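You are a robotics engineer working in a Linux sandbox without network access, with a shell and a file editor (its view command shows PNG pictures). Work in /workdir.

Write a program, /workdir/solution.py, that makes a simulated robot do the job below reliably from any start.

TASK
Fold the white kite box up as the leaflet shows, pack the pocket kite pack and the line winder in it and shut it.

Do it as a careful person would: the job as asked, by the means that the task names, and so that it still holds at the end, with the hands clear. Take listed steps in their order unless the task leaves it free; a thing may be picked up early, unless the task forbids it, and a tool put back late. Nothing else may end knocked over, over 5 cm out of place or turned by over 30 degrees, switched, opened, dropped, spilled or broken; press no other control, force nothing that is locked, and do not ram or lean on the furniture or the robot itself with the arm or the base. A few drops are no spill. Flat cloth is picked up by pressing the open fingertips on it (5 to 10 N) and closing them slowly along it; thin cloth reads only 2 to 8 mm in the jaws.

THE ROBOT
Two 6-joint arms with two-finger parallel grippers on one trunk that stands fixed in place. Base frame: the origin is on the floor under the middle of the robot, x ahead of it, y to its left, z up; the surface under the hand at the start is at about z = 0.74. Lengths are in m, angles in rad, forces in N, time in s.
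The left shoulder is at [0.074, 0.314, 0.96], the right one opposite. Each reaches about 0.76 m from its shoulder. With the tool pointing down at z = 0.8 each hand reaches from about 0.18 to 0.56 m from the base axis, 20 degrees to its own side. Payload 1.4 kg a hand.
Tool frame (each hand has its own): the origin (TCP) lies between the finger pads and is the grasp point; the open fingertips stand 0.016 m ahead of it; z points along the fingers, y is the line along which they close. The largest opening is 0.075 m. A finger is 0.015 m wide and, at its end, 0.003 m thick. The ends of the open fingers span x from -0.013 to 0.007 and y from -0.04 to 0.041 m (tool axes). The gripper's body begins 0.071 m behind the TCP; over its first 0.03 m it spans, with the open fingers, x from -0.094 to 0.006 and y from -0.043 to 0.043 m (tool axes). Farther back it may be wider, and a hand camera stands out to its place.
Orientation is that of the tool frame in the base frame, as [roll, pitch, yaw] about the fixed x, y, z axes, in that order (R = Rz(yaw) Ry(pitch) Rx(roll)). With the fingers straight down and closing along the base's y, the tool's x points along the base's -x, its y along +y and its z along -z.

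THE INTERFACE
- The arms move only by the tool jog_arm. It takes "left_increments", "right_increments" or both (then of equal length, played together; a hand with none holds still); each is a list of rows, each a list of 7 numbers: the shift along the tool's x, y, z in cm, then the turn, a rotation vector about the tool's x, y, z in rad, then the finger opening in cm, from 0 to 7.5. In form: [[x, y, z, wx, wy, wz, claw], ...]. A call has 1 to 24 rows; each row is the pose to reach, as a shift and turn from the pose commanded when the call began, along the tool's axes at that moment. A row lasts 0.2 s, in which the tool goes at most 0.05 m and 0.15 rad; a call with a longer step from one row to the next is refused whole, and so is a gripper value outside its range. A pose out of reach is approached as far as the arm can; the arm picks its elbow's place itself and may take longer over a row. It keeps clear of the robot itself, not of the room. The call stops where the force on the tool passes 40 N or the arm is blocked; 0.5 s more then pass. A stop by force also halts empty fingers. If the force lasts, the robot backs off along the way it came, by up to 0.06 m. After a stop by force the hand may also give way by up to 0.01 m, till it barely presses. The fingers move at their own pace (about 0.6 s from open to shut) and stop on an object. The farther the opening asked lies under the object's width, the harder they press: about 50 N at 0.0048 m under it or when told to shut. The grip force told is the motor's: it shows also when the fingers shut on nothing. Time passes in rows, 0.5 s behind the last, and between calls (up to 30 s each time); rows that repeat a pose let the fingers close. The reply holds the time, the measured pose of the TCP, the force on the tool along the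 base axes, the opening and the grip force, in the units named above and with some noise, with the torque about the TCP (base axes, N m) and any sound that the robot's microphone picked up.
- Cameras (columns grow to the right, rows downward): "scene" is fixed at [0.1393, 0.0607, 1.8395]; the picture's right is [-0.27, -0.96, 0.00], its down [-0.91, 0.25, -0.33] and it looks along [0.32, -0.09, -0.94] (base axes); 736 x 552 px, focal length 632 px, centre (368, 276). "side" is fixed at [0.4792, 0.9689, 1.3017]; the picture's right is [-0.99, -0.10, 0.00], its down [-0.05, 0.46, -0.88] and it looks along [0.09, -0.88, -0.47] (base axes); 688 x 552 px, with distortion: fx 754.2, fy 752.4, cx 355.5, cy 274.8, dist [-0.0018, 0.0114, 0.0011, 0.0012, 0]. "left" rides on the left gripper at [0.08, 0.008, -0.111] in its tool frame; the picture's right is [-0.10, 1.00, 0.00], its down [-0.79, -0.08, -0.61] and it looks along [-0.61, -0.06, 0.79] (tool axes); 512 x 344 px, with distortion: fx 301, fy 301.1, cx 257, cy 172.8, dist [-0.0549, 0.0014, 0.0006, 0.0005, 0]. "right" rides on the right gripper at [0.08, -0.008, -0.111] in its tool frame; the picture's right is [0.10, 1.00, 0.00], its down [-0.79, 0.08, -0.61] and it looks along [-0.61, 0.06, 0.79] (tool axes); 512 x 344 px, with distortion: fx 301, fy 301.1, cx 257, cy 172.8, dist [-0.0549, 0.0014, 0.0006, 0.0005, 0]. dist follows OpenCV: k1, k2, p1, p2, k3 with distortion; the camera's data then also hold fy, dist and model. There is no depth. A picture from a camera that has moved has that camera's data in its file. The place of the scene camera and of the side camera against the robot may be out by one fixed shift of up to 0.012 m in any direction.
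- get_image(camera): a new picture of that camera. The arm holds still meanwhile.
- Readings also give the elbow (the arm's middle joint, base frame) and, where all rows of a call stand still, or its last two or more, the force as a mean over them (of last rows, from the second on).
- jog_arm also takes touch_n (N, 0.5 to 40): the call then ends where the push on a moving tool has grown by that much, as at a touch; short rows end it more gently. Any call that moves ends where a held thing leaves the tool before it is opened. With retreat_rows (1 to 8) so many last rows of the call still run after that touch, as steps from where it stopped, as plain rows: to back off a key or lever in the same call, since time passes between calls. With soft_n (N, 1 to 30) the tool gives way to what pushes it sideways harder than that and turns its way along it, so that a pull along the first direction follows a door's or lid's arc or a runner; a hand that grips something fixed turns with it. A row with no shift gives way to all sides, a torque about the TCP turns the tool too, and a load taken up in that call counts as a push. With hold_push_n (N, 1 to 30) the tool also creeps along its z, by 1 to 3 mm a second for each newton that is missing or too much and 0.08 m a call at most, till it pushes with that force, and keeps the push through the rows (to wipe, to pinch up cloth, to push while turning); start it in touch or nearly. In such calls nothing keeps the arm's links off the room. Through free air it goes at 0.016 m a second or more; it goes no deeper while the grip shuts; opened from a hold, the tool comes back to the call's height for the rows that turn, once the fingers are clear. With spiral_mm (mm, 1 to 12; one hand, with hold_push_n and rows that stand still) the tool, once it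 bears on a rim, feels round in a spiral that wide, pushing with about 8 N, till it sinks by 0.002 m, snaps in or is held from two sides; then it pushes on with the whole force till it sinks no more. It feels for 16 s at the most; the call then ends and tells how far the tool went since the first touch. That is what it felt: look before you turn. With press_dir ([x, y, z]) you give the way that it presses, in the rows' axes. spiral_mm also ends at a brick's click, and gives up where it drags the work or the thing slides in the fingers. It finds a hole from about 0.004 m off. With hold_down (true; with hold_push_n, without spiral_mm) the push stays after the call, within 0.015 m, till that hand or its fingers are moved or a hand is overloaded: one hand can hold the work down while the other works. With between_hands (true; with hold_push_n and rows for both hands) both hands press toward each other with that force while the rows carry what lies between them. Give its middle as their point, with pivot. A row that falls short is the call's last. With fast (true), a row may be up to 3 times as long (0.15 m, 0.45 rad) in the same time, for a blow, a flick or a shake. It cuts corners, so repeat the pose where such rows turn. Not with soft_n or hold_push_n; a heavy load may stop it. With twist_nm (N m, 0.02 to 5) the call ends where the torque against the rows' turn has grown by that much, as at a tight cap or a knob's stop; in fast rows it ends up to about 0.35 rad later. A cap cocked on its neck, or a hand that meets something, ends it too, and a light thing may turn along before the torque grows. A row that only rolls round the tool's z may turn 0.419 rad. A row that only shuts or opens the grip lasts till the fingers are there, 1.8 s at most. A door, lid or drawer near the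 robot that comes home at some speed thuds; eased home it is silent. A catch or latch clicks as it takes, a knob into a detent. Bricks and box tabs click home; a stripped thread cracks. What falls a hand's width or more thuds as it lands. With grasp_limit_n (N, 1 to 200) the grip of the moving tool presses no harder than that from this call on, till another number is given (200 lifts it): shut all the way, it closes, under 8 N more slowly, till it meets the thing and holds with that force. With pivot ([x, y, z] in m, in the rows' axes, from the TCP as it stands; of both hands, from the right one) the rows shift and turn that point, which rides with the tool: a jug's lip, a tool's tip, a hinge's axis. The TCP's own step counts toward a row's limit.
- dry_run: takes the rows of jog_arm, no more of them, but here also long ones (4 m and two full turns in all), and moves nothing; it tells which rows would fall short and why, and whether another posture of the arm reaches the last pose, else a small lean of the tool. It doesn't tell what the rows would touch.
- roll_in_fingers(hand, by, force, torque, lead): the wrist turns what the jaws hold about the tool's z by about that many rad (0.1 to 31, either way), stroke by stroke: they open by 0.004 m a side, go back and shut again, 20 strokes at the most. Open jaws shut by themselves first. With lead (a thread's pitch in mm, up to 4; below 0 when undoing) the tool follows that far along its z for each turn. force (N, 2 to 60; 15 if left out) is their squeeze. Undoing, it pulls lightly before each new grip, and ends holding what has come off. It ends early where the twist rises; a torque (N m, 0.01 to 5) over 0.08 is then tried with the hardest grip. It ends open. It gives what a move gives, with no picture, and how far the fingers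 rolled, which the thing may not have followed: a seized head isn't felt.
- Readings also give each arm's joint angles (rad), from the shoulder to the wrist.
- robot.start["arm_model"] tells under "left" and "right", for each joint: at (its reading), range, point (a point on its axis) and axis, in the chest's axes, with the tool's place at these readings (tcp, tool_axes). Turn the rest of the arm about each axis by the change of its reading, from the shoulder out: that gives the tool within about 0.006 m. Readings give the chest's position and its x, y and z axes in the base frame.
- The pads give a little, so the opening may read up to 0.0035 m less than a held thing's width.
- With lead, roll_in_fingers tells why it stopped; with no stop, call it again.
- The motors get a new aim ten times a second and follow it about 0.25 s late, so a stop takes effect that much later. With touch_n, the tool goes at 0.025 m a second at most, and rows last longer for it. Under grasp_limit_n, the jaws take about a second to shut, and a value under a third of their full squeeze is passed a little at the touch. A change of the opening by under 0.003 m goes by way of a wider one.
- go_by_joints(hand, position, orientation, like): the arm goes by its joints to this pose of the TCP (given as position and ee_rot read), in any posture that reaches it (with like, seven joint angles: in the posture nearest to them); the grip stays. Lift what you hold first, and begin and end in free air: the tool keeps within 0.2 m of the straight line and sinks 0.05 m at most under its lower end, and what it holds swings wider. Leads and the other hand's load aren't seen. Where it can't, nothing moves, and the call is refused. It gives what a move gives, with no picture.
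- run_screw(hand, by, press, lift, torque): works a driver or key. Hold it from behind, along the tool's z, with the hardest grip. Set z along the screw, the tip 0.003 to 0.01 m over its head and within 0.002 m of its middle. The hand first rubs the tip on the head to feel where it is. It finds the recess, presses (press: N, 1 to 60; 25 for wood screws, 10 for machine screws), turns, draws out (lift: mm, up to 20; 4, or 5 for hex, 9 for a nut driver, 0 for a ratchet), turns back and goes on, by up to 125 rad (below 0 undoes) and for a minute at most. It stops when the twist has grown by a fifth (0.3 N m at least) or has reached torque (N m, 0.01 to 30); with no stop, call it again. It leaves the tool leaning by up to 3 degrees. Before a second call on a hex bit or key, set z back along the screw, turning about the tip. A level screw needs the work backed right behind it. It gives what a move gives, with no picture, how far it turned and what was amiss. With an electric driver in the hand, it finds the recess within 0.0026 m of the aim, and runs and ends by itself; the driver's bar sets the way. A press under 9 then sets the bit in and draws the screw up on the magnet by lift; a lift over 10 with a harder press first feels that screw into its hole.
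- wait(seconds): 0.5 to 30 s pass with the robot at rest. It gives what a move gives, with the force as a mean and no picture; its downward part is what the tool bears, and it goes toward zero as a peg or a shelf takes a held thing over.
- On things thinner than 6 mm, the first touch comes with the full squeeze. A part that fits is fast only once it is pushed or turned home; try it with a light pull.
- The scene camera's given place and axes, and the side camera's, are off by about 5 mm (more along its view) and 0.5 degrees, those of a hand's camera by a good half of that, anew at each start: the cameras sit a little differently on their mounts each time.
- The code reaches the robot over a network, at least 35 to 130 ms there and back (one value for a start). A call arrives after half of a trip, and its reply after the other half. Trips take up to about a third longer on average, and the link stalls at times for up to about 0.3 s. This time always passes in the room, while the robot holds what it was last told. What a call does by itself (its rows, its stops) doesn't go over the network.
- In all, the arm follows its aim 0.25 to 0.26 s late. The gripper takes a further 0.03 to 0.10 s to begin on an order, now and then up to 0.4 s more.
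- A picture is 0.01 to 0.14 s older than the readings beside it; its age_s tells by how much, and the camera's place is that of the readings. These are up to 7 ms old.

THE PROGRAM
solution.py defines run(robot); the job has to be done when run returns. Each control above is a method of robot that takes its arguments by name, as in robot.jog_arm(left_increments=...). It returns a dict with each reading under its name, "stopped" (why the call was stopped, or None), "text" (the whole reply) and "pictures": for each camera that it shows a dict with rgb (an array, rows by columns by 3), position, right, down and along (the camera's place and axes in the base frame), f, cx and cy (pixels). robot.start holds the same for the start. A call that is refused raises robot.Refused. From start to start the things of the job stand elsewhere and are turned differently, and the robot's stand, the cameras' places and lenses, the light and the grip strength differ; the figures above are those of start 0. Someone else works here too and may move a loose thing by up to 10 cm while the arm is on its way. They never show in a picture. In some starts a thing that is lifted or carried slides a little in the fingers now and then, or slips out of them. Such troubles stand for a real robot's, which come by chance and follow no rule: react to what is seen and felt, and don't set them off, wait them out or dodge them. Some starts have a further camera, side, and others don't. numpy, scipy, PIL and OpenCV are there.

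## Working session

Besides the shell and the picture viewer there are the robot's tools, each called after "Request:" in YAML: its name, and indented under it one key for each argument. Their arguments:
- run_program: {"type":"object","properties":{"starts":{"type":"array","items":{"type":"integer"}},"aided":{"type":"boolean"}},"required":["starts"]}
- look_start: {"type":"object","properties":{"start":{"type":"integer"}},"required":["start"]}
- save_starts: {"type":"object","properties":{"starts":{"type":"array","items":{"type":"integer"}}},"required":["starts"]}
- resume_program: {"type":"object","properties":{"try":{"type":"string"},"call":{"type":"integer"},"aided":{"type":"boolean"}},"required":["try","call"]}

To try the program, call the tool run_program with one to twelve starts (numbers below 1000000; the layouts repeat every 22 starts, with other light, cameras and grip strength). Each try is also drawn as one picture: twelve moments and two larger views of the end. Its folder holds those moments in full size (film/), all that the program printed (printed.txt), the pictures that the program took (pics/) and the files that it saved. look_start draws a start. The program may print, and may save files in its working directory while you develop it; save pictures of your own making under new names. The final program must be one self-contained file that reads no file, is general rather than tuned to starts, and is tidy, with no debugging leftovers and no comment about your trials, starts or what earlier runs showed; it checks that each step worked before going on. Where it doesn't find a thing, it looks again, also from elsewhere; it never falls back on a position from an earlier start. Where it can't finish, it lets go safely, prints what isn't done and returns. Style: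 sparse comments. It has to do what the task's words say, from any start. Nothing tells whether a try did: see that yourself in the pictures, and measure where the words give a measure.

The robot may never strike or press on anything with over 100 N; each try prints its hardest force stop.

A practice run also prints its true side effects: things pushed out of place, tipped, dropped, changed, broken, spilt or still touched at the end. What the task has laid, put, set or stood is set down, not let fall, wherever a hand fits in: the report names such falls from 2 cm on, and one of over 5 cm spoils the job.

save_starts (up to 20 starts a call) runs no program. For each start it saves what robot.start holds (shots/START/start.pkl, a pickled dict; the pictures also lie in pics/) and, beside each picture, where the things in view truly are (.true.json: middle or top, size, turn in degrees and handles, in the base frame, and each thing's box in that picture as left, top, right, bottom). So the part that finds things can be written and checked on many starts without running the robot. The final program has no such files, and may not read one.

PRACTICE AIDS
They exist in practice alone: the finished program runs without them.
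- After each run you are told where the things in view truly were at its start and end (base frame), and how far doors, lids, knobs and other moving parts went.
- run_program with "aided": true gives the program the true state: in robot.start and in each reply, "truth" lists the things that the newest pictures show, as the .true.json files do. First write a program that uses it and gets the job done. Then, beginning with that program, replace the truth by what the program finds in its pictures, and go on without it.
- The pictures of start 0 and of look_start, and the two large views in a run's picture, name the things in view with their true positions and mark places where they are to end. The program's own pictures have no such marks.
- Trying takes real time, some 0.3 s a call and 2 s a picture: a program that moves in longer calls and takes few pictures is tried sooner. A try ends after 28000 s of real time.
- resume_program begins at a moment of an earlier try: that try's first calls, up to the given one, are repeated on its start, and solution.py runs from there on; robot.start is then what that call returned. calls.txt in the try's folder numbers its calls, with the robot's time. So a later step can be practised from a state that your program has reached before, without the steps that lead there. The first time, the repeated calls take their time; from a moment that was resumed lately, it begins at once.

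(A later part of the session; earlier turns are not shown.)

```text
truly, at the start (base frame, m): white kite box middle [0.4, 0.071, 0.741], turned -100.0 degrees; pocket kite pack middle [0.545, 0.327, 0.749], turned -54.0 degrees; white kite box inside top [0.404, 0.07, 0.743], turned -100.0 degrees; line winder middle [0.465, -0.258, 0.748], turned -38.0 degrees; white kite box right front ear middle [0.297, -0.027, 0.741], turned to -0.0 degrees (shut 90.0, open 0.0); white kite box right wall top middle [0.373, -0.083, 0.741], turned to 0.0 degrees (shut 90.0, open 0.0); white kite box right inner wall middle [0.367, -0.114, 0.741], turned to 0.0 degrees (shut 90.0, open 0.0); white kite box right outer wall middle [0.379, -0.05, 0.741], turned to -0.0 degrees (shut 90.0, open 0.0); white kite box front wall middle [0.316, 0.086, 0.741], turned to 0.0 degrees (shut 90.0, open 0.0); white kite box right back ear middle [0.464, -0.057, 0.741], turned to 0.0 degrees (shut 90.0, open 0.0); white kite box back wall middle [0.485, 0.056, 0.741], turned to -0.0 degrees (shut 90.0, open 0.0); white kite box left front ear middle [0.337, 0.199, 0.741], turned to -0.0 degrees (shut 90.0, open 0.0); white kite box right lid wing middle [0.551, -0.061, 0.741], turned to 0.0 degrees (shut 90.0, open 0.0); white kite box left inner wall middle [0.433, 0.256, 0.741], turned to 0.0 degrees (shut 90.0, open 0.0); white kite box left outer wall middle [0.422, 0.192, 0.741], turned to -0.0 degrees (shut 90.0, open 0.0); white kite box lid middle [0.568, 0.041, 0.741], turned to -0.0 degrees (shut 90.0, open 0.0)
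truly, at the end (base frame, m): white kite box middle [0.402, -0.003, 0.741], turned -91.0 degrees; pocket kite pack middle [0.433, -0.003, 0.752], turned -91.0 degrees; white kite box inside top [0.406, -0.003, 0.743], turned -91.0 degrees; line winder middle [0.378, 0.0, 0.751], turned 88.0 degrees; white kite box left wall top middle [0.403, 0.087, 0.801], turned to 80.3 degrees (shut 90.0, open 0.0); white kite box right wall top middle [0.401, -0.093, 0.801], turned to 81.0 degrees (shut 90.0, open 0.0); white kite box left outer wall middle [0.403, 0.09, 0.771], turned to 89.6 degrees (shut 90.0, open 0.0); white kite box right outer wall middle [0.401, -0.097, 0.771], turned to 89.6 degrees (shut 90.0, open 0.0); white kite box left front ear middle [0.368, 0.087, 0.772], turned to 89.5 degrees (shut 90.0, open 0.0); white kite box right front ear middle [0.366, -0.093, 0.772], turned to 89.5 degrees (shut 90.0, open 0.0); white kite box left lid wing middle [0.403, 0.079, 0.777], turned to 90.5 degrees (shut 90.0, open 0.0); white kite box left inner wall middle [0.403, 0.083, 0.773], turned to 98.9 degrees (shut 90.0, open 0.0); white kite box right lid wing middle [0.401, -0.085, 0.777], turned to 90.5 degrees (shut 90.0, open 0.0); white kite box right inner wall middle [0.401, -0.09, 0.773], turned to 98.2 degrees (shut 90.0, open 0.0); white kite box right back ear middle [0.432, -0.094, 0.769], turned to 89.5 degrees (shut 90.0, open 0.0); white kite box left back ear middle [0.434, 0.086, 0.769], turned to 89.5 degrees (shut 90.0, open 0.0)
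truly, parts that move: white kite box right front ear turns from 90 (shut) to 0 (open) degrees: -0 at the start, -27.9 to 150 on the way, 89.5 at the end; white kite box right wall top turns from 90 (shut) to 0 (open) degrees: 0 at the start, -3 to 98.6 on the way, 81 at the end; white kite box right inner wall turns from 90 (shut) to 0 (open) degrees: 0 at the start, 0 to 109.6 on the way, 98.2 at the end; white kite box right outer wall turns from 90 (shut) to 0 (open) degrees: -0 at the start, -0.5 to 90.4 on the way, 89.6 at the end; white kite box front wall turns from 90 (shut) to 0 (open) degrees: 0 at the start, 0 to 148.6 on the way, 83.5 at the end; white kite box right back ear turns from 90 (shut) to 0 (open) degrees: 0 at the start, -5.8 to 149.5 on the way, 89.5 at the end; white kite box back wall turns from 90 (shut) to 0 (open) degrees: -0 at the start, -0.1 to 138.5 on the way, 91.2 at the end; white kite box left front ear turns from 90 (shut) to 0 (open) degrees: -0 at the start, -27.9 to 149.4 on the way, 89.5 at the end
The box is folded, packed and shut.

start 218: the program ran to its end; ended at 1187 s after 565 calls; force stops 0; side effects: none; picture: runs/085_start218/film.png
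truly, at the start (base frame, m): white kite box middle [0.532, 0.029, 0.741], turned 152.0 degrees; pocket kite pack middle [0.459, 0.449, 0.749], turned -67.0 degrees; white kite box inside top [0.53, 0.026, 0.743], turned 152.0 degrees; line winder middle [0.393, -0.35, 0.748], turned -110.0 degrees; white kite box right lid wing middle [0.36, -0.074, 0.741], turned to 0.0 degrees (shut 90.0, open 0.0); white kite box right back ear middle [0.391, 0.007, 0.741], turned to 0.0 degrees (shut 90.0, open 0.0); white kite box lid middle [0.452, -0.122, 0.741], turned to -0.0 degrees (shut 90.0, open 0.0); white kite box tuck flap middle [0.415, -0.193, 0.741], turned to -0.0 degrees (shut 90.0, open 0.0); white kite box back wall middle [0.492, -0.047, 0.741], turned to -0.0 degrees (shut 90.0, open 0.0); white kite box right outer wall middle [0.423, 0.086, 0.741], turned to -0.0 degrees (shut 90.0, open 0.0); white kite box right wall top middle [0.394, 0.101, 0.741], turned to 0.0 degrees (shut 90.0, open 0.0); white kite box right inner wall middle [0.365, 0.116, 0.741], turned to 0.0 degrees (shut 90.0, open 0.0); white kite box left lid wing middle [0.544, -0.171, 0.741], turned to 0.0 degrees (shut 90.0, open 0.0); white kite box left back ear middle [0.594, -0.099, 0.741], turned to 0.0 degrees (shut 90.0, open 0.0); white kite box right front ear middle [0.469, 0.157, 0.741], turned to -0.0 degrees (shut 90.0, open 0.0); white kite box front wall middle [0.571, 0.105, 0.741], turned to 0.0 degrees (shut 90.0, open 0.0)
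truly, at the end (base frame, m): white kite box middle [0.396, 0.009, 0.741], turned -88.0 degrees; pocket kite pack middle [0.427, 0.007, 0.752], turned -88.0 degrees; white kite box inside top [0.4, 0.009, 0.743], turned -88.0 degrees; line winder middle [0.372, 0.008, 0.751], turned -89.0 degrees; white kite box left wall top middle [0.392, 0.099, 0.801], turned to 80.1 degrees (shut 90.0, open 0.0); white kite box right wall top middle [0.4, -0.082, 0.801], turned to 83.1 degrees (shut 90.0, open 0.0); white kite box left outer wall middle [0.392, 0.102, 0.771], turned to 89.6 degrees (shut 90.0, open 0.0); white kite box left lid wing middle [0.393, 0.09, 0.777], turned to 90.4 degrees (shut 90.0, open 0.0); white kite box left inner wall middle [0.392, 0.095, 0.773], turned to 99.1 degrees (shut 90.0, open 0.0); white kite box left front ear middle [0.358, 0.097, 0.772], turned to 89.5 degrees (shut 90.0, open 0.0); white kite box left back ear middle [0.423, 0.1, 0.769], turned to 89.5 degrees (shut 90.0, open 0.0); white kite box right outer wall middle [0.4, -0.085, 0.771], turned to 89.6 degrees (shut 90.0, open 0.0); white kite box right front ear middle [0.365, -0.083, 0.772], turned to 89.5 degrees (shut 90.0, open 0.0); white kite box right inner wall middle [0.4, -0.078, 0.772], turned to 96.2 degrees (shut 90.0, open 0.0); white kite box right lid wing middle [0.4, -0.072, 0.777], turned to 93.9 degrees (shut 90.0, open 0.0); white kite box right back ear middle [0.431, -0.08, 0.769], turned to 89.5 degrees (shut 90.0, open 0.0)
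truly, parts that move: white kite box right lid wing turns from 90 (shut) to 0 (open) degrees: 0 at the start, 0 to 164.3 on the way, 93.9 at the end; white kite box right back ear turns from 90 (shut) to 0 (open) degrees: 0 at the start, -5.7 to 150.1 on the way, 89.5 at the end; white kite box lid turns from 90 (shut) to 0 (open) degrees: -0 at the start, -39.3 to 91.1 on the way, 91 at the end; white kite box tuck flap turns from 90 (shut) to 0 (open) degrees: -0 at the start, -4.2 to 120.5 on the way, 88.4 at the end; white kite box back wall turns from 90 (shut) to 0 (open) degrees: -0 at the start, -0.1 to 138.5 on the way, 91.3 at the end; white kite box right outer wall turns from 90 (shut) to 0 (open) degrees: -0 at the start, -0.2 to 90.4 on the way, 89.6 at the end; white kite box right wall top turns from 90 (shut) to 0 (open) degrees: 0 at the start, -1.2 to 98.4 on the way, 83.1 at the end; white kite box right inner wall turns from 90 (shut) to 0 (open) degrees: 0 at the start, -0.1 to 99.8 on the way, 96.2 at the end
The box is folded, packed and shut.

start 219: the program ran to its end; ended at 1246 s after 592 calls; force stops 0; side effects: none; picture: runs/085_start219/film.png
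truly, at the start (base frame, m): white kite box middle [0.518, 0.019, 0.741], turned 36.0 degrees; pocket kite pack middle [0.522, 0.489, 0.749], turned 27.0 degrees; white kite box inside top [0.516, 0.023, 0.743], turned 36.0 degrees; line winder middle [0.644, -0.304, 0.748], turned 152.0 degrees; white kite box tuck flap middle [0.37, 0.222, 0.741], turned to -0.0 degrees (shut 90.0, open 0.0); white kite box left inner wall middle [0.366, -0.091, 0.741], turned to 0.0 degrees (shut 90.0, open 0.0); white kite box left front ear middle [0.476, -0.117, 0.741], turned to -0.0 degrees (shut 90.0, open 0.0); white kite box left wall top middle [0.393, -0.072, 0.741], turned to 0.0 degrees (shut 90.0, open 0.0); white kite box right lid wing middle [0.501, 0.219, 0.741], turned to 0.0 degrees (shut 90.0, open 0.0); white kite box lid middle [0.418, 0.157, 0.741], turned to -0.0 degrees (shut 90.0, open 0.0)
truly, at the end (base frame, m): white kite box middle [0.401, 0.002, 0.741], turned -88.0 degrees; pocket kite pack middle [0.432, 0.003, 0.752], turned -88.0 degrees; white kite box inside top [0.405, 0.002, 0.743], turned -88.0 degrees; line winder middle [0.378, 0.003, 0.751], turned -88.0 degrees; white kite box right wall top middle [0.404, -0.088, 0.801], turned to 80.6 degrees (shut 90.0, open 0.0); white kite box left wall top middle [0.398, 0.092, 0.801], turned to 84.4 degrees (shut 90.0, open 0.0); white kite box right outer wall middle [0.404, -0.091, 0.771], turned to 89.6 degrees (shut 90.0, open 0.0); white kite box right front ear middle [0.372, -0.089, 0.77], turned to 89.5 degrees (shut 90.0, open 0.0); white kite box right inner wall middle [0.403, -0.084, 0.773], turned to 98.6 degrees (shut 90.0, open 0.0); white kite box right lid wing middle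 [0.404, -0.078, 0.777], turned to 95.3 degrees (shut 90.0, open 0.0); white kite box left outer wall middle [0.398, 0.095, 0.771], turned to 89.6 degrees (shut 90.0, open 0.0); white kite box right back ear middle [0.435, -0.087, 0.769], turned to 89.5 degrees (shut 90.0, open 0.0); white kite box left lid wing middle [0.399, 0.084, 0.777], turned to 89.0 degrees (shut 90.0, open 0.0); white kite box left inner wall middle [0.398, 0.088, 0.772], turned to 94.9 degrees (shut 90.0, open 0.0); white kite box left front ear middle [0.366, 0.091, 0.77], turned to 89.5 degrees (shut 90.0, open 0.0); white kite box left back ear middle [0.429, 0.093, 0.769], turned to 89.5 degrees (shut 90.0, open 0.0)
truly, parts that move: white kite box tuck flap turns from 90 (shut) to 0 (open) degrees: -0 at the start, -4.6 to 121 on the way, 88.1 at the end; white kite box left inner wall turns from 90 (shut) to 0 (open) degrees: 0 at the start, -0.3 to 101.1 on the way, 94.9 at the end; white kite box left front ear turns from 90 (shut) to 0 (open) degrees: -0 at the start, -27.8 to 147.8 on the way, 89.5 at the end; white kite box left wall top turns from 90 (shut) to 0 (open) degrees: 0 at the start, -1.6 to 98.7 on the way, 84.4 at the end; white kite box right lid wing turns from 90 (shut) to 0 (open) degrees: 0 at the start, 0 to 166.8 on the way, 95.3 at the end; white kite box lid turns from 90 (shut) to 0 (open) degrees: -0 at the start, -40.8 to 91.5 on the way, 91.4 at the end; white kite box right back ear turns from 90 (shut) to 0 (open) degrees: 0 at the start, -6 to 153 on the way, 89.5 at the end; white kite box back wall turns from 90 (shut) to 0 (open) degrees: -0 at the start, -0.1 to 138.7 on the way, 91 at the end
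The box is folded, packed and shut.

start 220: the program ran to its end; ended at 1198 s after 575 calls; force stops 0; side effects: none; picture: runs/085_start220/film.png
truly, at the start (base frame, m): white kite box middle [0.506, 0.1, 0.741], turned 160.0 degrees; pocket kite pack middle [0.525, 0.366, 0.749], turned 16.0 degrees; white kite box inside top [0.505, 0.096, 0.743], turned 160.0 degrees; line winder middle [0.544, -0.248, 0.748], turned 11.0 degrees; white kite box tuck flap middle [0.42, -0.136, 0.741], turned to -0.0 degrees (shut 90.0, open 0.0); white kite box right front ear middle [0.428, 0.219, 0.741], turned to -0.0 degrees (shut 90.0, open 0.0); white kite box right inner wall middle [0.33, 0.165, 0.741], turned to 0.0 degrees (shut 90.0, open 0.0)
truly, at the end (base frame, m): white kite box middle [0.395, -0.006, 0.741], turned -96.0 degrees; pocket kite pack middle [0.427, -0.007, 0.752], turned -96.0 degrees; white kite box inside top [0.399, -0.006, 0.743], turned -96.0 degrees; line winder middle [0.371, -0.002, 0.751], turned 85.0 degrees; white kite box right wall top middle [0.386, -0.096, 0.801], turned to 81.1 degrees (shut 90.0, open 0.0); white kite box left wall top middle [0.404, 0.084, 0.801], turned to 82.2 degrees (shut 90.0, open 0.0); white kite box right outer wall middle [0.386, -0.099, 0.771], turned to 89.6 degrees (shut 90.0, open 0.0); white kite box right back ear middle [0.417, -0.099, 0.769], turned to 89.5 degrees (shut 90.0, open 0.0); white kite box right inner wall middle [0.387, -0.092, 0.773], turned to 98.1 degrees (shut 90.0, open 0.0); white kite box right lid wing middle [0.388, -0.086, 0.777], turned to 93.8 degrees (shut 90.0, open 0.0); white kite box left front ear middle [0.37, 0.087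, 0.772], turned to 89.5 degrees (shut 90.0, open 0.0); white kite box left outer wall middle [0.405, 0.087, 0.771], turned to 89.6 degrees (shut 90.0, open 0.0); white kite box right front ear middle [0.352, -0.092, 0.772], turned to 89.5 degrees (shut 90.0, open 0.0); white kite box left lid wing middle [0.404, 0.076, 0.777], turned to 89.0 degrees (shut 90.0, open 0.0); white kite box left inner wall middle [0.404, 0.08, 0.772], turned to 97.1 degrees (shut 90.0, open 0.0); white kite box left back ear middle [0.435, 0.081, 0.769], turned to 89.5 degrees (shut 90.0, open 0.0)
truly, parts that move: white kite box tuck flap turns from 90 (shut) to 0 (open) degrees: -0 at the start, -4.4 to 120.7 on the way, 88.3 at the end; white kite box right front ear turns from 90 (shut) to 0 (open) degrees: -0 at the start, -29.1 to 149.3 on the way, 89.5 at the end; white kite box right inner wall turns from 90 (shut) to 0 (open) degrees: 0 at the start, -0.1 to 101 on the way, 98.1 at the end; white kite box back wall turns from 90 (shut) to 0 (open) degrees: -0 at the start, -0 to 138.5 on the way, 91.3 at the end; white kite box front wall turns from 90 (shut) to 0 (open) degrees: 0 at the start, 0 to 149 on the way, 83.7 at the end; white kite box right outer wall turns from 90 (shut) to 0 (open) degrees: -0 at the start, -0.2 to 90.4 on the way, 89.6 at the end; white kite box left outer wall turns from 90 (shut) to 0 (open) degrees: -0 at the start, -0.2 to 89.9 on the way, 89.6 at the end; white kite box right back ear turns from 90 (shut) to 0 (open) degrees: 0 at the start, -5.7 to 152.9 on the way, 89.5 at the end
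The box is folded, packed and shut.

start 221: the program ran to its end; ended at 1212 s after 582 calls; force stops 0; side effects: none; picture: runs/085_start221/film.png
truly, at the start (base frame, m): white kite box middle [0.491, 0.003, 0.741], turned 115.0 degrees; pocket kite pack middle [0.455, 0.335, 0.749], turned 33.0 degrees; white kite box inside top [0.487, 0.001, 0.743], turned 115.0 degrees; line winder middle [0.341, -0.37, 0.748], turned -158.0 degrees; white kite box left lid wing middle [0.378, -0.162, 0.741], turned to 0.0 degrees (shut 90.0, open 0.0); white kite box right inner wall middle [0.412, 0.174, 0.741], turned to 0.0 degrees (shut 90.0, open 0.0); white kite box right wall top middle [0.426, 0.145, 0.741], turned to 0.0 degrees (shut 90.0, open 0.0); white kite box lid middle [0.336, -0.068, 0.741], turned to -0.0 degrees (shut 90.0, open 0.0); white kite box left back ear middle [0.462, -0.137, 0.741], turned to 0.0 degrees (shut 90.0, open 0.0); white kite box right back ear middle [0.366, 0.072, 0.741], turned to 0.0 degrees (shut 90.0, open 0.0); white kite box tuck flap middle [0.262, -0.101, 0.741], turned to -0.0 degrees (shut 90.0, open 0.0); white kite box right outer wall middle [0.44, 0.115, 0.741], turned to -0.0 degrees (shut 90.0, open 0.0); white kite box back wall middle [0.412, -0.033, 0.741], turned to -0.0 degrees (shut 90.0, open 0.0); white kite box right lid wing middle [0.292, 0.026, 0.741], turned to 0.0 degrees (shut 90.0, open 0.0); white kite box right front ear middle [0.52, 0.143, 0.741], turned to -0.0 degrees (shut 90.0, open 0.0); white kite box left outer wall middle [0.542, -0.109, 0.741], turned to -0.0 degrees (shut 90.0, open 0.0)
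truly, at the end (base frame, m): white kite box middle [0.394, 0.006, 0.741], turned -88.0 degrees; pocket kite pack middle [0.425, 0.008, 0.752], turned -88.0 degrees; white kite box inside top [0.398, 0.006, 0.743], turned -88.0 degrees; line winder middle [0.37, 0.006, 0.751], turned -88.0 degrees; white kite box left wall top middle [0.391, 0.096, 0.801], turned to 80.2 degrees (shut 90.0, open 0.0); white kite box right wall top middle [0.396, -0.084, 0.801], turned to 80.8 degrees (shut 90.0, open 0.0); white kite box left outer wall middle [0.391, 0.1, 0.771], turned to 89.6 degrees (shut 90.0, open 0.0); white kite box left lid wing middle [0.392, 0.088, 0.777], turned to 91.6 degrees (shut 90.0, open 0.0); white kite box left front ear middle [0.356, 0.095, 0.772], turned to 89.5 degrees (shut 90.0, open 0.0); white kite box left inner wall middle [0.391, 0.093, 0.773], turned to 99.0 degrees (shut 90.0, open 0.0); white kite box left back ear middle [0.422, 0.097, 0.769], turned to 89.5 degrees (shut 90.0, open 0.0); white kite box right outer wall middle [0.396, -0.087, 0.771], turned to 89.6 degrees (shut 90.0, open 0.0); white kite box right front ear middle [0.362, -0.085, 0.772], turned to 89.5 degrees (shut 90.0, open 0.0); white kite box right inner wall middle [0.396, -0.08, 0.773], turned to 98.4 degrees (shut 90.0, open 0.0); white kite box right lid wing middle [0.397, -0.074, 0.777], turned to 93.8 degrees (shut 90.0, open 0.0); white kite box right back ear middle [0.428, -0.083, 0.769], turned to 89.5 degrees (shut 90.0, open 0.0)
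truly, parts that move: white kite box left lid wing turns from 90 (shut) to 0 (open) degrees: 0 at the start, 0 to 159.8 on the way, 91.6 at the end; white kite box right inner wall turns from 90 (shut) to 0 (open) degrees: 0 at the start, -0.3 to 109.9 on the way, 98.4 at the end; white kite box right wall top turns from 90 (shut) to 0 (open) degrees: 0 at the start, -1.6 to 98 on the way, 80.8 at the end; white kite box lid turns from 90 (shut) to 0 (open) degrees: -0 at the start, -36.8 to 91.6 on the way, 91.5 at the end; white kite box left back ear turns from 90 (shut) to 0 (open) degrees: 0 at the start, -1.3 to 150.7 on the way, 89.5 at the end; white kite box right back ear turns from 90 (shut) to 0 (open) degrees: 0 at the start, -6.7 to 150.9 on the way, 89.5 at the end; white kite box tuck flap turns from 90 (shut) to 0 (open) degrees: -0 at the start, -4.3 to 119.1 on the way, 87.8 at the end; white kite box right outer wall turns from 90 (shut) to 0 (open) degrees: -0 at the start, -0.2 to 90.4 on the way, 89.6 at the end
The box is folded, packed and shut.

start 232: the program ran to its end; ended at 1164 s after 554 calls; force stops 0; side effects: none; picture: runs/085_start232/film.png
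truly, at the start (base frame, m): white kite box middle [0.419, 0.295, 0.741], turned -152.0 degrees; pocket kite pack middle [0.415, 0.524, 0.749], turned 44.0 degrees; white kite box inside top [0.421, 0.291, 0.743], turned -152.0 degrees; line winder middle [0.345, -0.173, 0.748], turned 155.0 degrees; white kite box front wall middle [0.378, 0.37, 0.741], turned to 0.0 degrees (shut 90.0, open 0.0); white kite box right front ear middle [0.278, 0.315, 0.741], turned to -0.0 degrees (shut 90.0, open 0.0); white kite box left front ear middle [0.48, 0.424, 0.741], turned to -0.0 degrees (shut 90.0, open 0.0)
truly, at the end (base frame, m): white kite box middle [0.403, -0.011, 0.741], turned -89.0 degrees; pocket kite pack middle [0.434, -0.007, 0.752], turned -89.0 degrees; line winder middle [0.38, -0.008, 0.751], turned -89.0 degrees; white kite box right wall top middle [0.405, -0.102, 0.801], turned to 81.9 degrees (shut 90.0, open 0.0); white kite box left wall top middle [0.401, 0.079, 0.801], turned to 80.5 degrees (shut 90.0, open 0.0); white kite box right outer wall middle [0.405, -0.105, 0.771], turned to 89.6 degrees (shut 90.0, open 0.0); white kite box right front ear middle [0.37, -0.102, 0.772], turned to 89.5 degrees (shut 90.0, open 0.0); white kite box right inner wall middle [0.405, -0.098, 0.772], turned to 97.4 degrees (shut 90.0, open 0.0); white kite box right lid wing middle [0.405, -0.092, 0.777], turned to 93.9 degrees (shut 90.0, open 0.0); white kite box right back ear middle [0.436, -0.101, 0.769], turned to 89.5 degrees (shut 90.0, open 0.0); white kite box left outer wall middle [0.401, 0.082, 0.771], turned to 89.6 degrees (shut 90.0, open 0.0); white kite box left front ear middle [0.367, 0.078, 0.772], turned to 89.5 degrees (shut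 90.0, open 0.0); white kite box left lid wing middle [0.402, 0.07, 0.777], turned to 90.5 degrees (shut 90.0, open 0.0); white kite box left inner wall middle [0.401, 0.075, 0.773], turned to 98.7 degrees (shut 90.0, open 0.0); white kite box left back ear middle [0.432, 0.079, 0.769], turned to 89.5 degrees (shut 90.0, open 0.0); white kite box lid middle [0.403, -0.011, 0.798], turned to 91.1 degrees (shut 90.0, open 0.0)
truly, parts that move: white kite box front wall turns from 90 (shut) to 0 (open) degrees: 0 at the start, 0 to 149 on the way, 84.3 at the end; white kite box right front ear turns from 90 (shut) to 0 (open) degrees: -0 at the start, -29.5 to 151.9 on the way, 89.5 at the end; white kite box left front ear turns from 90 (shut) to 0 (open) degrees: -0 at the start, -29.5 to 149.6 on the way, 89.5 at the end; white kite box right outer wall turns from 90 (shut) to 0 (open) degrees: -0 at the start, -0.2 to 90.5 on the way, 89.6 at the end; white kite box right wall top turns from 90 (shut) to 0 (open) degrees: 0 at the start, 0 to 99.1 on the way, 81.9 at the end; white kite box right inner wall turns from 90 (shut) to 0 (open) degrees: 0 at the start, -2.5 to 99.4 on the way, 97.4 at the end; white kite box back wall turns from 90 (shut) to 0 (open) degrees: -0 at the start, -0 to 138.8 on the way, 91.3 at the end; white kite box left back ear turns from 90 (shut) to 0 (open) degrees: 0 at the start, -6.2 to 150.4 on the way, 89.5 at the end
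The box is folded, packed and shut.

start 233: the program ran to its end; ended at 1271 s after 609 calls; force stops 0; side effects: none; picture: runs/085_start233/film.png
truly, at the start (base frame, m): white kite box middle [0.485, 0.025, 0.741], turned 130.0 degrees; pocket kite pack middle [0.427, 0.367, 0.749], turned -148.0 degrees; white kite box inside top [0.482, 0.022, 0.743], turned 130.0 degrees; line winder middle [0.558, -0.254, 0.748], turned 64.0 degrees; white kite box right inner wall middle [0.363, 0.168, 0.741], turned to 0.0 degrees (shut 90.0, open 0.0); white kite box right wall top middle [0.384, 0.143, 0.741], turned to 0.0 degrees (shut 90.0, open 0.0); white kite box right back ear middle [0.346, 0.057, 0.741], turned to 0.0 degrees (shut 90.0, open 0.0); white kite box right outer wall middle [0.406, 0.118, 0.741], turned to -0.0 degrees (shut 90.0, open 0.0); white kite box right lid wing middle [0.288, -0.008, 0.741], turned to 0.0 degrees (shut 90.0, open 0.0); white kite box right front ear middle [0.475, 0.167, 0.741], turned to -0.0 degrees (shut 90.0, open 0.0); white kite box back wall middle [0.42, -0.031, 0.741], turned to -0.0 degrees (shut 90.0, open 0.0); white kite box lid middle [0.356, -0.086, 0.741], turned to -0.0 degrees (shut 90.0, open 0.0); white kite box front wall middle [0.551, 0.08, 0.741], turned to 0.0 degrees (shut 90.0, open 0.0); white kite box tuck flap middle [0.294, -0.138, 0.741], turned to -0.0 degrees (shut 90.0, open 0.0); white kite box left lid wing middle [0.422, -0.165, 0.741], turned to 0.0 degrees (shut 90.0, open 0.0); white kite box left back ear middle [0.495, -0.118, 0.741], turned to 0.0 degrees (shut 90.0, open 0.0)
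truly, at the end (base frame, m): white kite box middle [0.419, 0.008, 0.741], turned -77.0 degrees; pocket kite pack middle [0.448, 0.016, 0.752], turned 102.0 degrees; white kite box inside top [0.423, 0.009, 0.743], turned -77.0 degrees; line winder middle [0.392, 0.005, 0.751], turned 102.0 degrees; white kite box left lid wing middle [0.398, 0.088, 0.815], turned to 89.6 degrees (shut 90.0, open 0.0); white kite box left wall top middle [0.399, 0.096, 0.801], turned to 81.1 degrees (shut 90.0, open 0.0); white kite box right lid wing middle [0.434, -0.072, 0.815], turned to 91.4 degrees (shut 90.0, open 0.0); white kite box right wall top middle [0.438, -0.08, 0.801], turned to 80.8 degrees (shut 90.0, open 0.0); white kite box left outer wall middle [0.398, 0.1, 0.771], turned to 89.6 degrees (shut 90.0, open 0.0); white kite box left back ear middle [0.429, 0.103, 0.769], turned to 89.5 degrees (shut 90.0, open 0.0); white kite box left inner wall middle [0.4, 0.093, 0.773], turned to 98.1 degrees (shut 90.0, open 0.0); white kite box right front ear middle [0.407, -0.087, 0.77], turned to 89.5 degrees (shut 90.0, open 0.0); white kite box left front ear middle [0.368, 0.089, 0.77], turned to 89.5 degrees (shut 90.0, open 0.0); white kite box right outer wall middle [0.439, -0.083, 0.771], turned to 89.6 degrees (shut 90.0, open 0.0); white kite box right inner wall middle [0.438, -0.076, 0.773], turned to 98.4 degrees (shut 90.0, open 0.0); white kite box tuck flap middle [0.362, -0.004, 0.855], turned to 57.0 degrees (shut 90.0, open 0.0)
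truly, parts that move: white kite box right inner wall turns from 90 (shut) to 0 (open) degrees: 0 at the start, -0.3 to 109.4 on the way, 98.4 at the end; white kite box right wall top turns from 90 (shut) to 0 (open) degrees: 0 at the start, -1.7 to 97.8 on the way, 80.8 at the end; white kite box right back ear turns from 90 (shut) to 0 (open) degrees: 0 at the start, -5.8 to 153.1 on the way, 89.5 at the end; white kite box right outer wall turns from 90 (shut) to 0 (open) degrees: -0 at the start, -0.2 to 90.4 on the way, 89.6 at the end; white kite box right lid wing turns from 90 (shut) to 0 (open) degrees: 0 at the start, 0 to 159.9 on the way, 91.4 at the end; white kite box right front ear turns from 90 (shut) to 0 (open) degrees: -0 at the start, -28.6 to 148 on the way, 89.5 at the end; white kite box back wall turns from 90 (shut) to 0 (open) degrees: -0 at the start, -0.2 to 138.5 on the way, 91.3 at the end; white kite box lid turns from 90 (shut) to 0 (open) degrees: -0 at the start, -41.9 to 86 on the way, 53.2 at the end
Stopped: a pose is out of the left hand's reach. Not done: shut the lid.
```

```bash
cd /workdir; ls runs/085_start233/pics | tail -30; tail -75 runs/085_start233/calls.txt | awk '{printf "%s:%s:%s ", $1,$2,$4}'; python3 - <<'EOF'
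import glob,cv2,numpy as np
d='runs/085_start233/pics/'
fs=sorted(glob.glob(d+'*.png'))[-21:]
ims=[]
for f in fs:
    im=cv2.imread(f)
    im=im[150:400,200:500] if 'scene' in f else im[0:250,106:406]
    im=im.copy(); cv2.putText(im,f.split('/')[-1][:-4],(4,240),0,0.5,(0,255,255),1); ims.append(im)
while len(ims)%6: ims.append(np.zeros_like(ims[0]))
cv2.imwrite('v/a.png',np.vstack([np.hstack(ims[i:i+6]) for i in range(0,len(ims),6)]))
EOF
```

```text
604_scene.json
604_scene.png
605_left.json
605_left.png
606_right.json
606_right.png
629_scene.json
629_scene.png
630_left.json
630_left.png
631_right.json
631_right.png
634_scene.json
634_scene.png
635_left.json
635_left.png
636_right.json
636_right.png
641_scene.json
641_scene.png
642_left.json
642_left.png
643_right.json
643_right.png
648_scene.json
648_scene.png
649_left.json
649_left.png
650_right.json
650_right.png
535:1122.4:jog_arm 536:1123.8:jog_arm 537:1125.0:jog_arm 538:1128.6:wait 539:1131.4:jog_arm 540:1133.2:jog_arm 541:1138.6:jog_arm 542:1140.4:jog_arm 543:1142.0:jog_arm 544:1142.1:get_image 545:1142.2:get_image 546:1142.3:get_image 547:1151.7:jog_arm 548:1153.5:jog_arm 549:1154.7:jog_arm 550:1156.9:jog_arm 551:1158.7:jog_arm 552:1160.1:jog_arm 553:1161.9:jog_arm 554:1163.9:jog_arm 555:1165.5:jog_arm 556:1169.0:wait 557:1171.8:jog_arm 558:1173.6:jog_arm 559:1179.1:jog_arm 560:1180.9:jog_arm 561:1182.5:jog_arm 562:1182.6:get_image 563:1182.7:get_image 564:1182.8:get_image 565:1192.9:jog_arm 566:1194.7:jog_arm 567:1195.9:jog_arm 568:1198.1:jog_arm 569:1200.1:jog_arm 570:1201.7:jog_arm 571:1204.5:jog_arm 572:1206.1:jog_arm 573:1207.7:jog_arm 574:1209.0:jog_arm 575:1210.4:jog_arm 576:1213.8:jog_arm 577:1215.4:jog_arm 578:1224.0:wait 579:1227.4:jog_arm 580:1228.8:jog_arm 581:1230.6:jog_arm 582:1241.1:wait 583:1246.6:jog_arm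 584:1248.4:jog_arm 585:1250.4:jog_arm 586:1250.5:get_image 587:1250.6:get_image 588:1250.7:get_image 589:1255.6:jog_arm 590:1256.4:jog_arm 591:1256.5:get_image 592:1256.6:get_image 593:1256.7:get_image 594:1257.8:jog_arm 595:1258.6:jog_arm 596:1259.3:jog_arm 597:1260.2:jog_arm 598:1260.2:get_image 599:1260.3:get_image 600:1260.5:get_image 601:1264.0:jog_arm 602:1264.8:jog_arm 603:1265.6:jog_arm 604:1266.4:jog_arm 605:1266.5:get_image 606:1266.6:get_image 607:1266.7:get_image 608:1270.4:jog_arm 609:1271.2:jog_arm 
```

View /workdir/v/a.png

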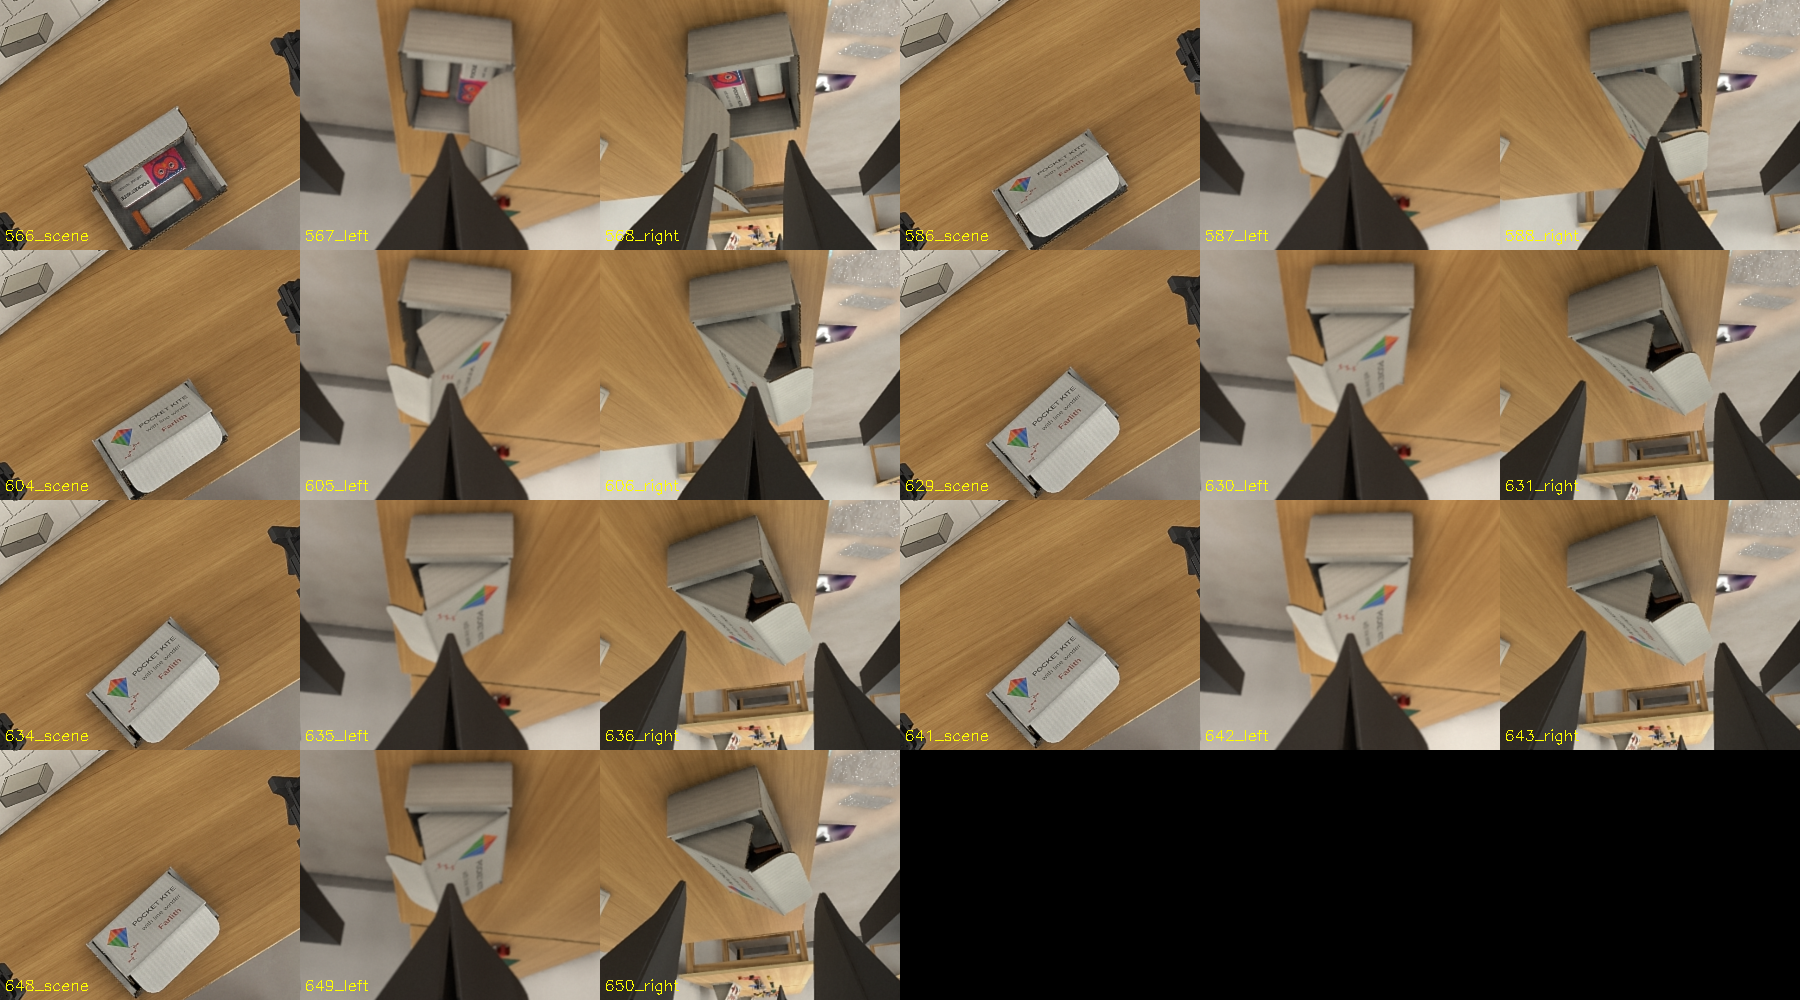

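```bash
cd /workdir; sed -n 60,140p dev/x_dev.py; for s in 112 113 114 115 116 117 118 119 120 121 122 123; do echo "$s: $(grep -E "^ +tuck" runs/083_start$s/log.txt | tr -d '\n' | sed 's/ *tuck//g') | $(grep -E 'lid=' runs/083_start$s/log.txt | tail -3 | sed 's/.*\] *-\?[0-9]* e/e/' | cut -c1-80 | tr '\n' '|')"; done
```

```text
    snap(self,('scene','side'))
    print(NCALL[0],' ',tag,fmt())
    for a in self.arms.values():
        if a.aim.T[2,3]<900: show(a,self.box.T,'     ')
Pilot.probe=probe
_shoot=Watcher.shoot
def shoot(self,name):
    v=_shoot(self,name); d=dict(RAW[0]); d['rgb']=cv2.imencode('.jpg',np.asarray(d['rgb'],np.uint8),[1,96,cv2.IMWRITE_JPEG_SAMPLING_FACTOR,cv2.IMWRITE_JPEG_SAMPLING_FACTOR_444])[1]; v.raw=(d,v.T,cv2.imencode('.png',v.free.astype('u1'))[1]); return v
Watcher.shoot=shoot
_follow=Watcher.follow; LOOKS=open('looks.pkl','wb')
def follow(self,views,ranges):
    prior=self.box; t=time.process_time()
    try: _follow(self,views,ranges)
    except Trouble as e:
        raise
        self.share=0
    if TRUE['T'] is not None:
        pickle.dump((NCALL[0],[v.raw for v in views],(prior.T,prior.angles),ranges,copy.deepcopy(TRUE)),LOOKS); LOOKS.flush()
    print(NCALL[0],sys._getframe(2).f_code.co_name if sys._getframe(2).f_code.co_name!='expect' else sys._getframe(3).f_code.co_name,fmt(self.box),f'F{self.box.angle("front"):.0f} B{self.box.angle("back"):.0f} q{self.share:.2f}')
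    if TRUE['T'] is not None:
        bad=[k for k in TRUE['fresh'] if k!='T' and abs(self.box.angle(k)-TRUE['angles'][k])>7]
        if 'T' in TRUE['fresh'] and (np.linalg.norm((self.box.T-TRUE['T'])[:2,3])>28 or abs(wrap(heading(self.box.T[:3,0])-heading(TRUE['T'][:3,0])))>7): bad.append('T')
        if bad: print('  TRACKFAIL',*map(short,bad))
Watcher.follow=follow
def after(cls,name,f):
    old=getattr(cls,name)
    def new(self,*a,**k):
        r=old(self,*a,**k); f(self,r,*a); return r
    setattr(cls,name,new)
after(Watcher,'find_box',lambda s,r:print(NCALL[0],'blank',fmt(s.box)))
after(Watcher,'solve',lambda s,r:print(NCALL[0],'cal',len(s.sightings),round(s.result.cost),fmt(s.box),s.result.x[:6]))
def snap(s,cams):
    for c in cams:
        if c=='any': c='side' if 'side' in s.robot.start['pictures'] else 'scene'
        if c in s.robot.start['pictures']: s.robot.get_image(camera=c)
def film(s,r,paths,*a):
    fr=sys._getframe(2)
    while fr.f_code.co_name in ('play','run','swing'): fr=fr.f_back
    if fr.f_code.co_name in OPT.get('film',()):
        n=NCALL[0]; snap(s,[next(iter(paths)).hand if c=='hand' else c for c in OPT.get('cams',('side',))]); B=inverse(s.box.T)
        print(n,f' {fr.f_code.co_name[:8]}:{fr.f_lineno}',fmt() if OPT.get('cams',1) else '',*[f"| {a.hand[0]} w{a.width:.1f}/{a.aim.opening:.0f} g{s.reply[a.hand+'_finger_force']:.1f} {apply(B,a.pose[:3,3]).round()} e{B[:3,:3]@(a.pose-a.aim.T)[:3,3]} F{(B[:3,:3]@a.force).round()}" for a in paths])
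after(Rig,'move',film)
def tt(n): return (TRUE['things'][n][0].round().astype(int).tolist(),*TRUE['things'][n][1:]) if n in TRUE['things'] else ''
after(Watcher,'find',lambda s,r,n:print(NCALL[0],'find',n[-4:],s.things[n][:2,3].round().astype(int).tolist(),round(heading(s.things[n][:3,0])),tt(n)))
after(Packer,'take',lambda s,r,a,n,*_:print(NCALL[0],'take',r,round(a.width,1),tt(n)))
after(Job,'pack',lambda s,r,n,*a:print('    in box',*[(apply(inverse(TRUE['T']),p).round().astype(int).tolist(),round(wrap(y-heading(TRUE['T'][:3,0]))),t) for p,y,t in TRUE['things'].values()]))
def save(job,k):
    robot,job.robot=job.robot,None; reply,job.reply=job.reply,None; job.result=None
    def plain(o): return {n:(plain(v) if isinstance(v,(Arm,Camera,Box,Step,Kinematics)) else v) for n,v in o.__dict__.items() if n!='arm'}
    pickle.dump(dict(k=k,call=NCALL[0],start={n:v for n,v in robot.start.items() if n!='truth'} if not os.path.exists('start.pkl') else None,arms={h:{n:getattr(a,n) for n in ('offsets','trunk','lead','shift','command','wanted','reading','joints','width','lost')} for h,a in job.arms.items()},
        aims={h:(a.aim.T,a.aim.opening,a.aim.wrench) for h,a in job.arms.items()},cams={n:c.error for n,c in job.cameras.items()},box=(job.box.T,job.box.angles),things=job.things,
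        extra={n:v for n,v in job.__dict__.items() if n in('sightings','places','clicks','seen','broken','latched','pushed')},true=TRUE),open(f'state{k}.pkl','wb'))
    open('start.pkl','w'); job.robot,job.reply=robot,reply
def restore(robot):
    import glob
    here=1000*np.r_[robot.start['left_position'],robot.start['right_position']]; best=None
    for f in glob.glob('/workdir/runs/*/state*.pkl'):
        if int(f.split('/')[-2].split('_')[0])<63: continue
        d=pickle.load(open(f,'rb')); gap=np.abs(here-np.r_[d['arms']['left']['reading'][:3,3],d['arms']['right']['reading'][:3,3]]).sum()
        if best is None or gap<best[0]: best=(gap,f,d)
    gap,f,d=best; run=f.split('/')[-2]; print('restored',run,d['k'],round(gap,2)); OPT['k']=d['k']
    st=next(s for s in (pickle.load(open(f,'rb'))['start'] for f in sorted(glob.glob(f'/workdir/runs/{run}/state*.pkl'))) if s)
    robot=Counting(robot); robot.start=st; job=Job(robot); NCALL[0]=d['call']; TRUE.update(d['true'])
    for h,a in job.arms.items(): a.__dict__.update(d['arms'][h]); T,o,w=d['aims'][h]; a.aim=Step(T,o,w[:3],w[3:])
    for n,c in job.cameras.items(): c.error=d['cams'][n]
    job.box=Box(*d['box']); job.things=d['things']; job.__dict__.update(d['extra']); job.reply=None; return job
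def go(job,last=99):
    first=OPT.get('k',0)
    try:
        if first>1: job.look()
        for k,(what,step) in enumerate(job.steps()):
            if first<=k<=last:
                t=job.carry_out(step,OPT.get('tries',2))
                if t: raise t
                save(job,k+1); print(f'== state{k+1} at call {NCALL[0]}: {what} (cpu {time.process_time():.0f})')
        job.robot.wait(seconds=30); snap(job,('scene','left')); print('END',fmt(),TRUE['angles']['lid'],TRUE['angles']['tuck'],TRUE['angles']['front'])
        print('DONE',np.percentile(MISS,(50,90,100),axis=0).T*((1,),(100,)))
    except (Exception,KeyboardInterrupt) as e:
        print('FAILED',NCALL[0],repr(e),[f'{f.name}:{f.lineno}' for f in traceback.extract_tb(e.__traceback__)[1:]])
        snap(job,('scene','side'))
        print('   ',fmt())
112:  102 107 107 107 106 | e[-7, 0]-1 lid=2(-2) F85 B88 q0.66|e[-7, -1]-0 back=91(-2) lid=37(+5) tuck=64(-4) w+=94(-7) F86 B89 q0.58|e[-7, -2]-0 lid=91(-5) tuck=88 w+=93(-7) F90 B91 q0.63|
113:  104 104 104 105 107 | e[-7, 4]+0 lid=2(+4) tuck=64 F84 B81 q0.56|e[-7, 5]+0 lid=35(+2) w+=92(+3) F85 B91 q0.52|e[-7, 4]+0 front=83(+6) back=91 lid=91(-6) tuck=88 w+=92(+3) F90 B91 q0.61|
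114:  103 103 106 106 108 | e[2, -3]-0 lid=3(+5) tuck=64 w+=95(-10) w-=89(+8) F84 B82 q0.53|e[7, -3]-0 lid=34 tuck=64(-3) w+=95(-8) w-=89(+5) F89 B94 q0.51|e[1, -4]-0 front=84(+5) back=91 lid=91(-6) tuck=88 w+=94(-8) w-=89(+5) F90 B91 q|
115:  103 107 107 108 109 | e[-1, 2]+0 lid=1(+3) tuck=66 F86 B82 q0.71|e[0, 2]+0 lid=35(+4) tuck=66(-3) F86 B89 q0.63|e[-1, 2]+0 front=85(+4) lid=91(-3) tuck=88(-2) F89 B91 q0.65|
116:  102 105 106 106 106 | e[0, -2]+0 lid=3 tuck=63(+2) w-=91(-3) F86 B84 q0.62|e[0, -2]+0 lid=36(+4) tuck=63(-3) w-=91(-3) F85 B89 q0.63|e[0, -3]+0 front=85(+6) lid=91(-2) tuck=88 w-=91(-3) F91 B91 q0.66|
117:  101 106 107 107 108 | e[-8, 2]+1 lid=2(+4) tuck=60(-2) w-=91(+4) F86 B84 q0.64|e[-8, 2]+0 lid=36(+3) tuck=60(-3) t+=81 F87 B90 q0.60|e[-8, 2]-0 front=86(+3) lid=92(-3) tuck=88(-2) F89 B91 q0.67|
118:  102 106 106 106 109 | e[0, -4]+0 lid=2(+4) tuck=65(-2) F83 B82 q0.59|e[3, -3]-1 lid=35(+2) F90 B92 q0.55|e[0, -4]-0 front=84(+5) lid=91(-6) tuck=88(-2) F90 B91 q0.64|
119:  105 105 105 104 106 | e[-3, 1]-1 lid=2(+4) tuck=63(+2) w-=93(+12) F85 B83 q0.61|e[-3, 1]-0 lid=36(+5) tuck=63(-4) w-=93(+11) F86 B89 q0.57|e[-3, 0]-1 front=85(+4) back=91 lid=91(-7) tuck=88 w-=93(+11) F89 B91 q0.69|
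120:  102 107 110 111 111 | e[1, -2]-1 lid=-0(+3) tuck=67 F84 B81 q0.60|e[0, -2]-0 lid=34(+5) tuck=67(-4) F84 B89 q0.59|e[1, -3]-0 front=84(+6) lid=91(-6) tuck=88 F89 B91 q0.64|
121:  104 104 104 103 110 | e[-4, 2]+0 lid=3(+2) tuck=63(+3) w+=94(+3) F84 B82 q0.57|e[-4, 2]+1 lid=36(+4) tuck=63(-3) w-=91(-3) F92 B89 q0.55|e[-4, 1]-0 front=84(+6) back=91 lid=91(-7) tuck=88(-4) w+=94(+3) w-=90(-3) F89 B|
122:  100 106 107 108 114 | e[-5, 7]+0 lid=-0(+3) tuck=67(-2) w-=93(+12) F84 B82 q0.61|e[-4, 8]-0 lid=37(+3) tuck=67(-4) w-=92(+12) F84 B90 q0.59|    [397, -10] -91 front=84 back=91 lid=91 tuck=88|
123:  103 104 103 105 105 | e[-5, -1]-0 lid=2(+4) tuck=63 F84 B81 q0.65|e[-5, -1]+0 lid=34(+4) tuck=63(-3) w+=92(+4) F84 B89 q0.59|e[-5, -1]-0 front=84(+6) lid=91(-6) tuck=88 w+=92(+4) F90 B91 q0.68|
```

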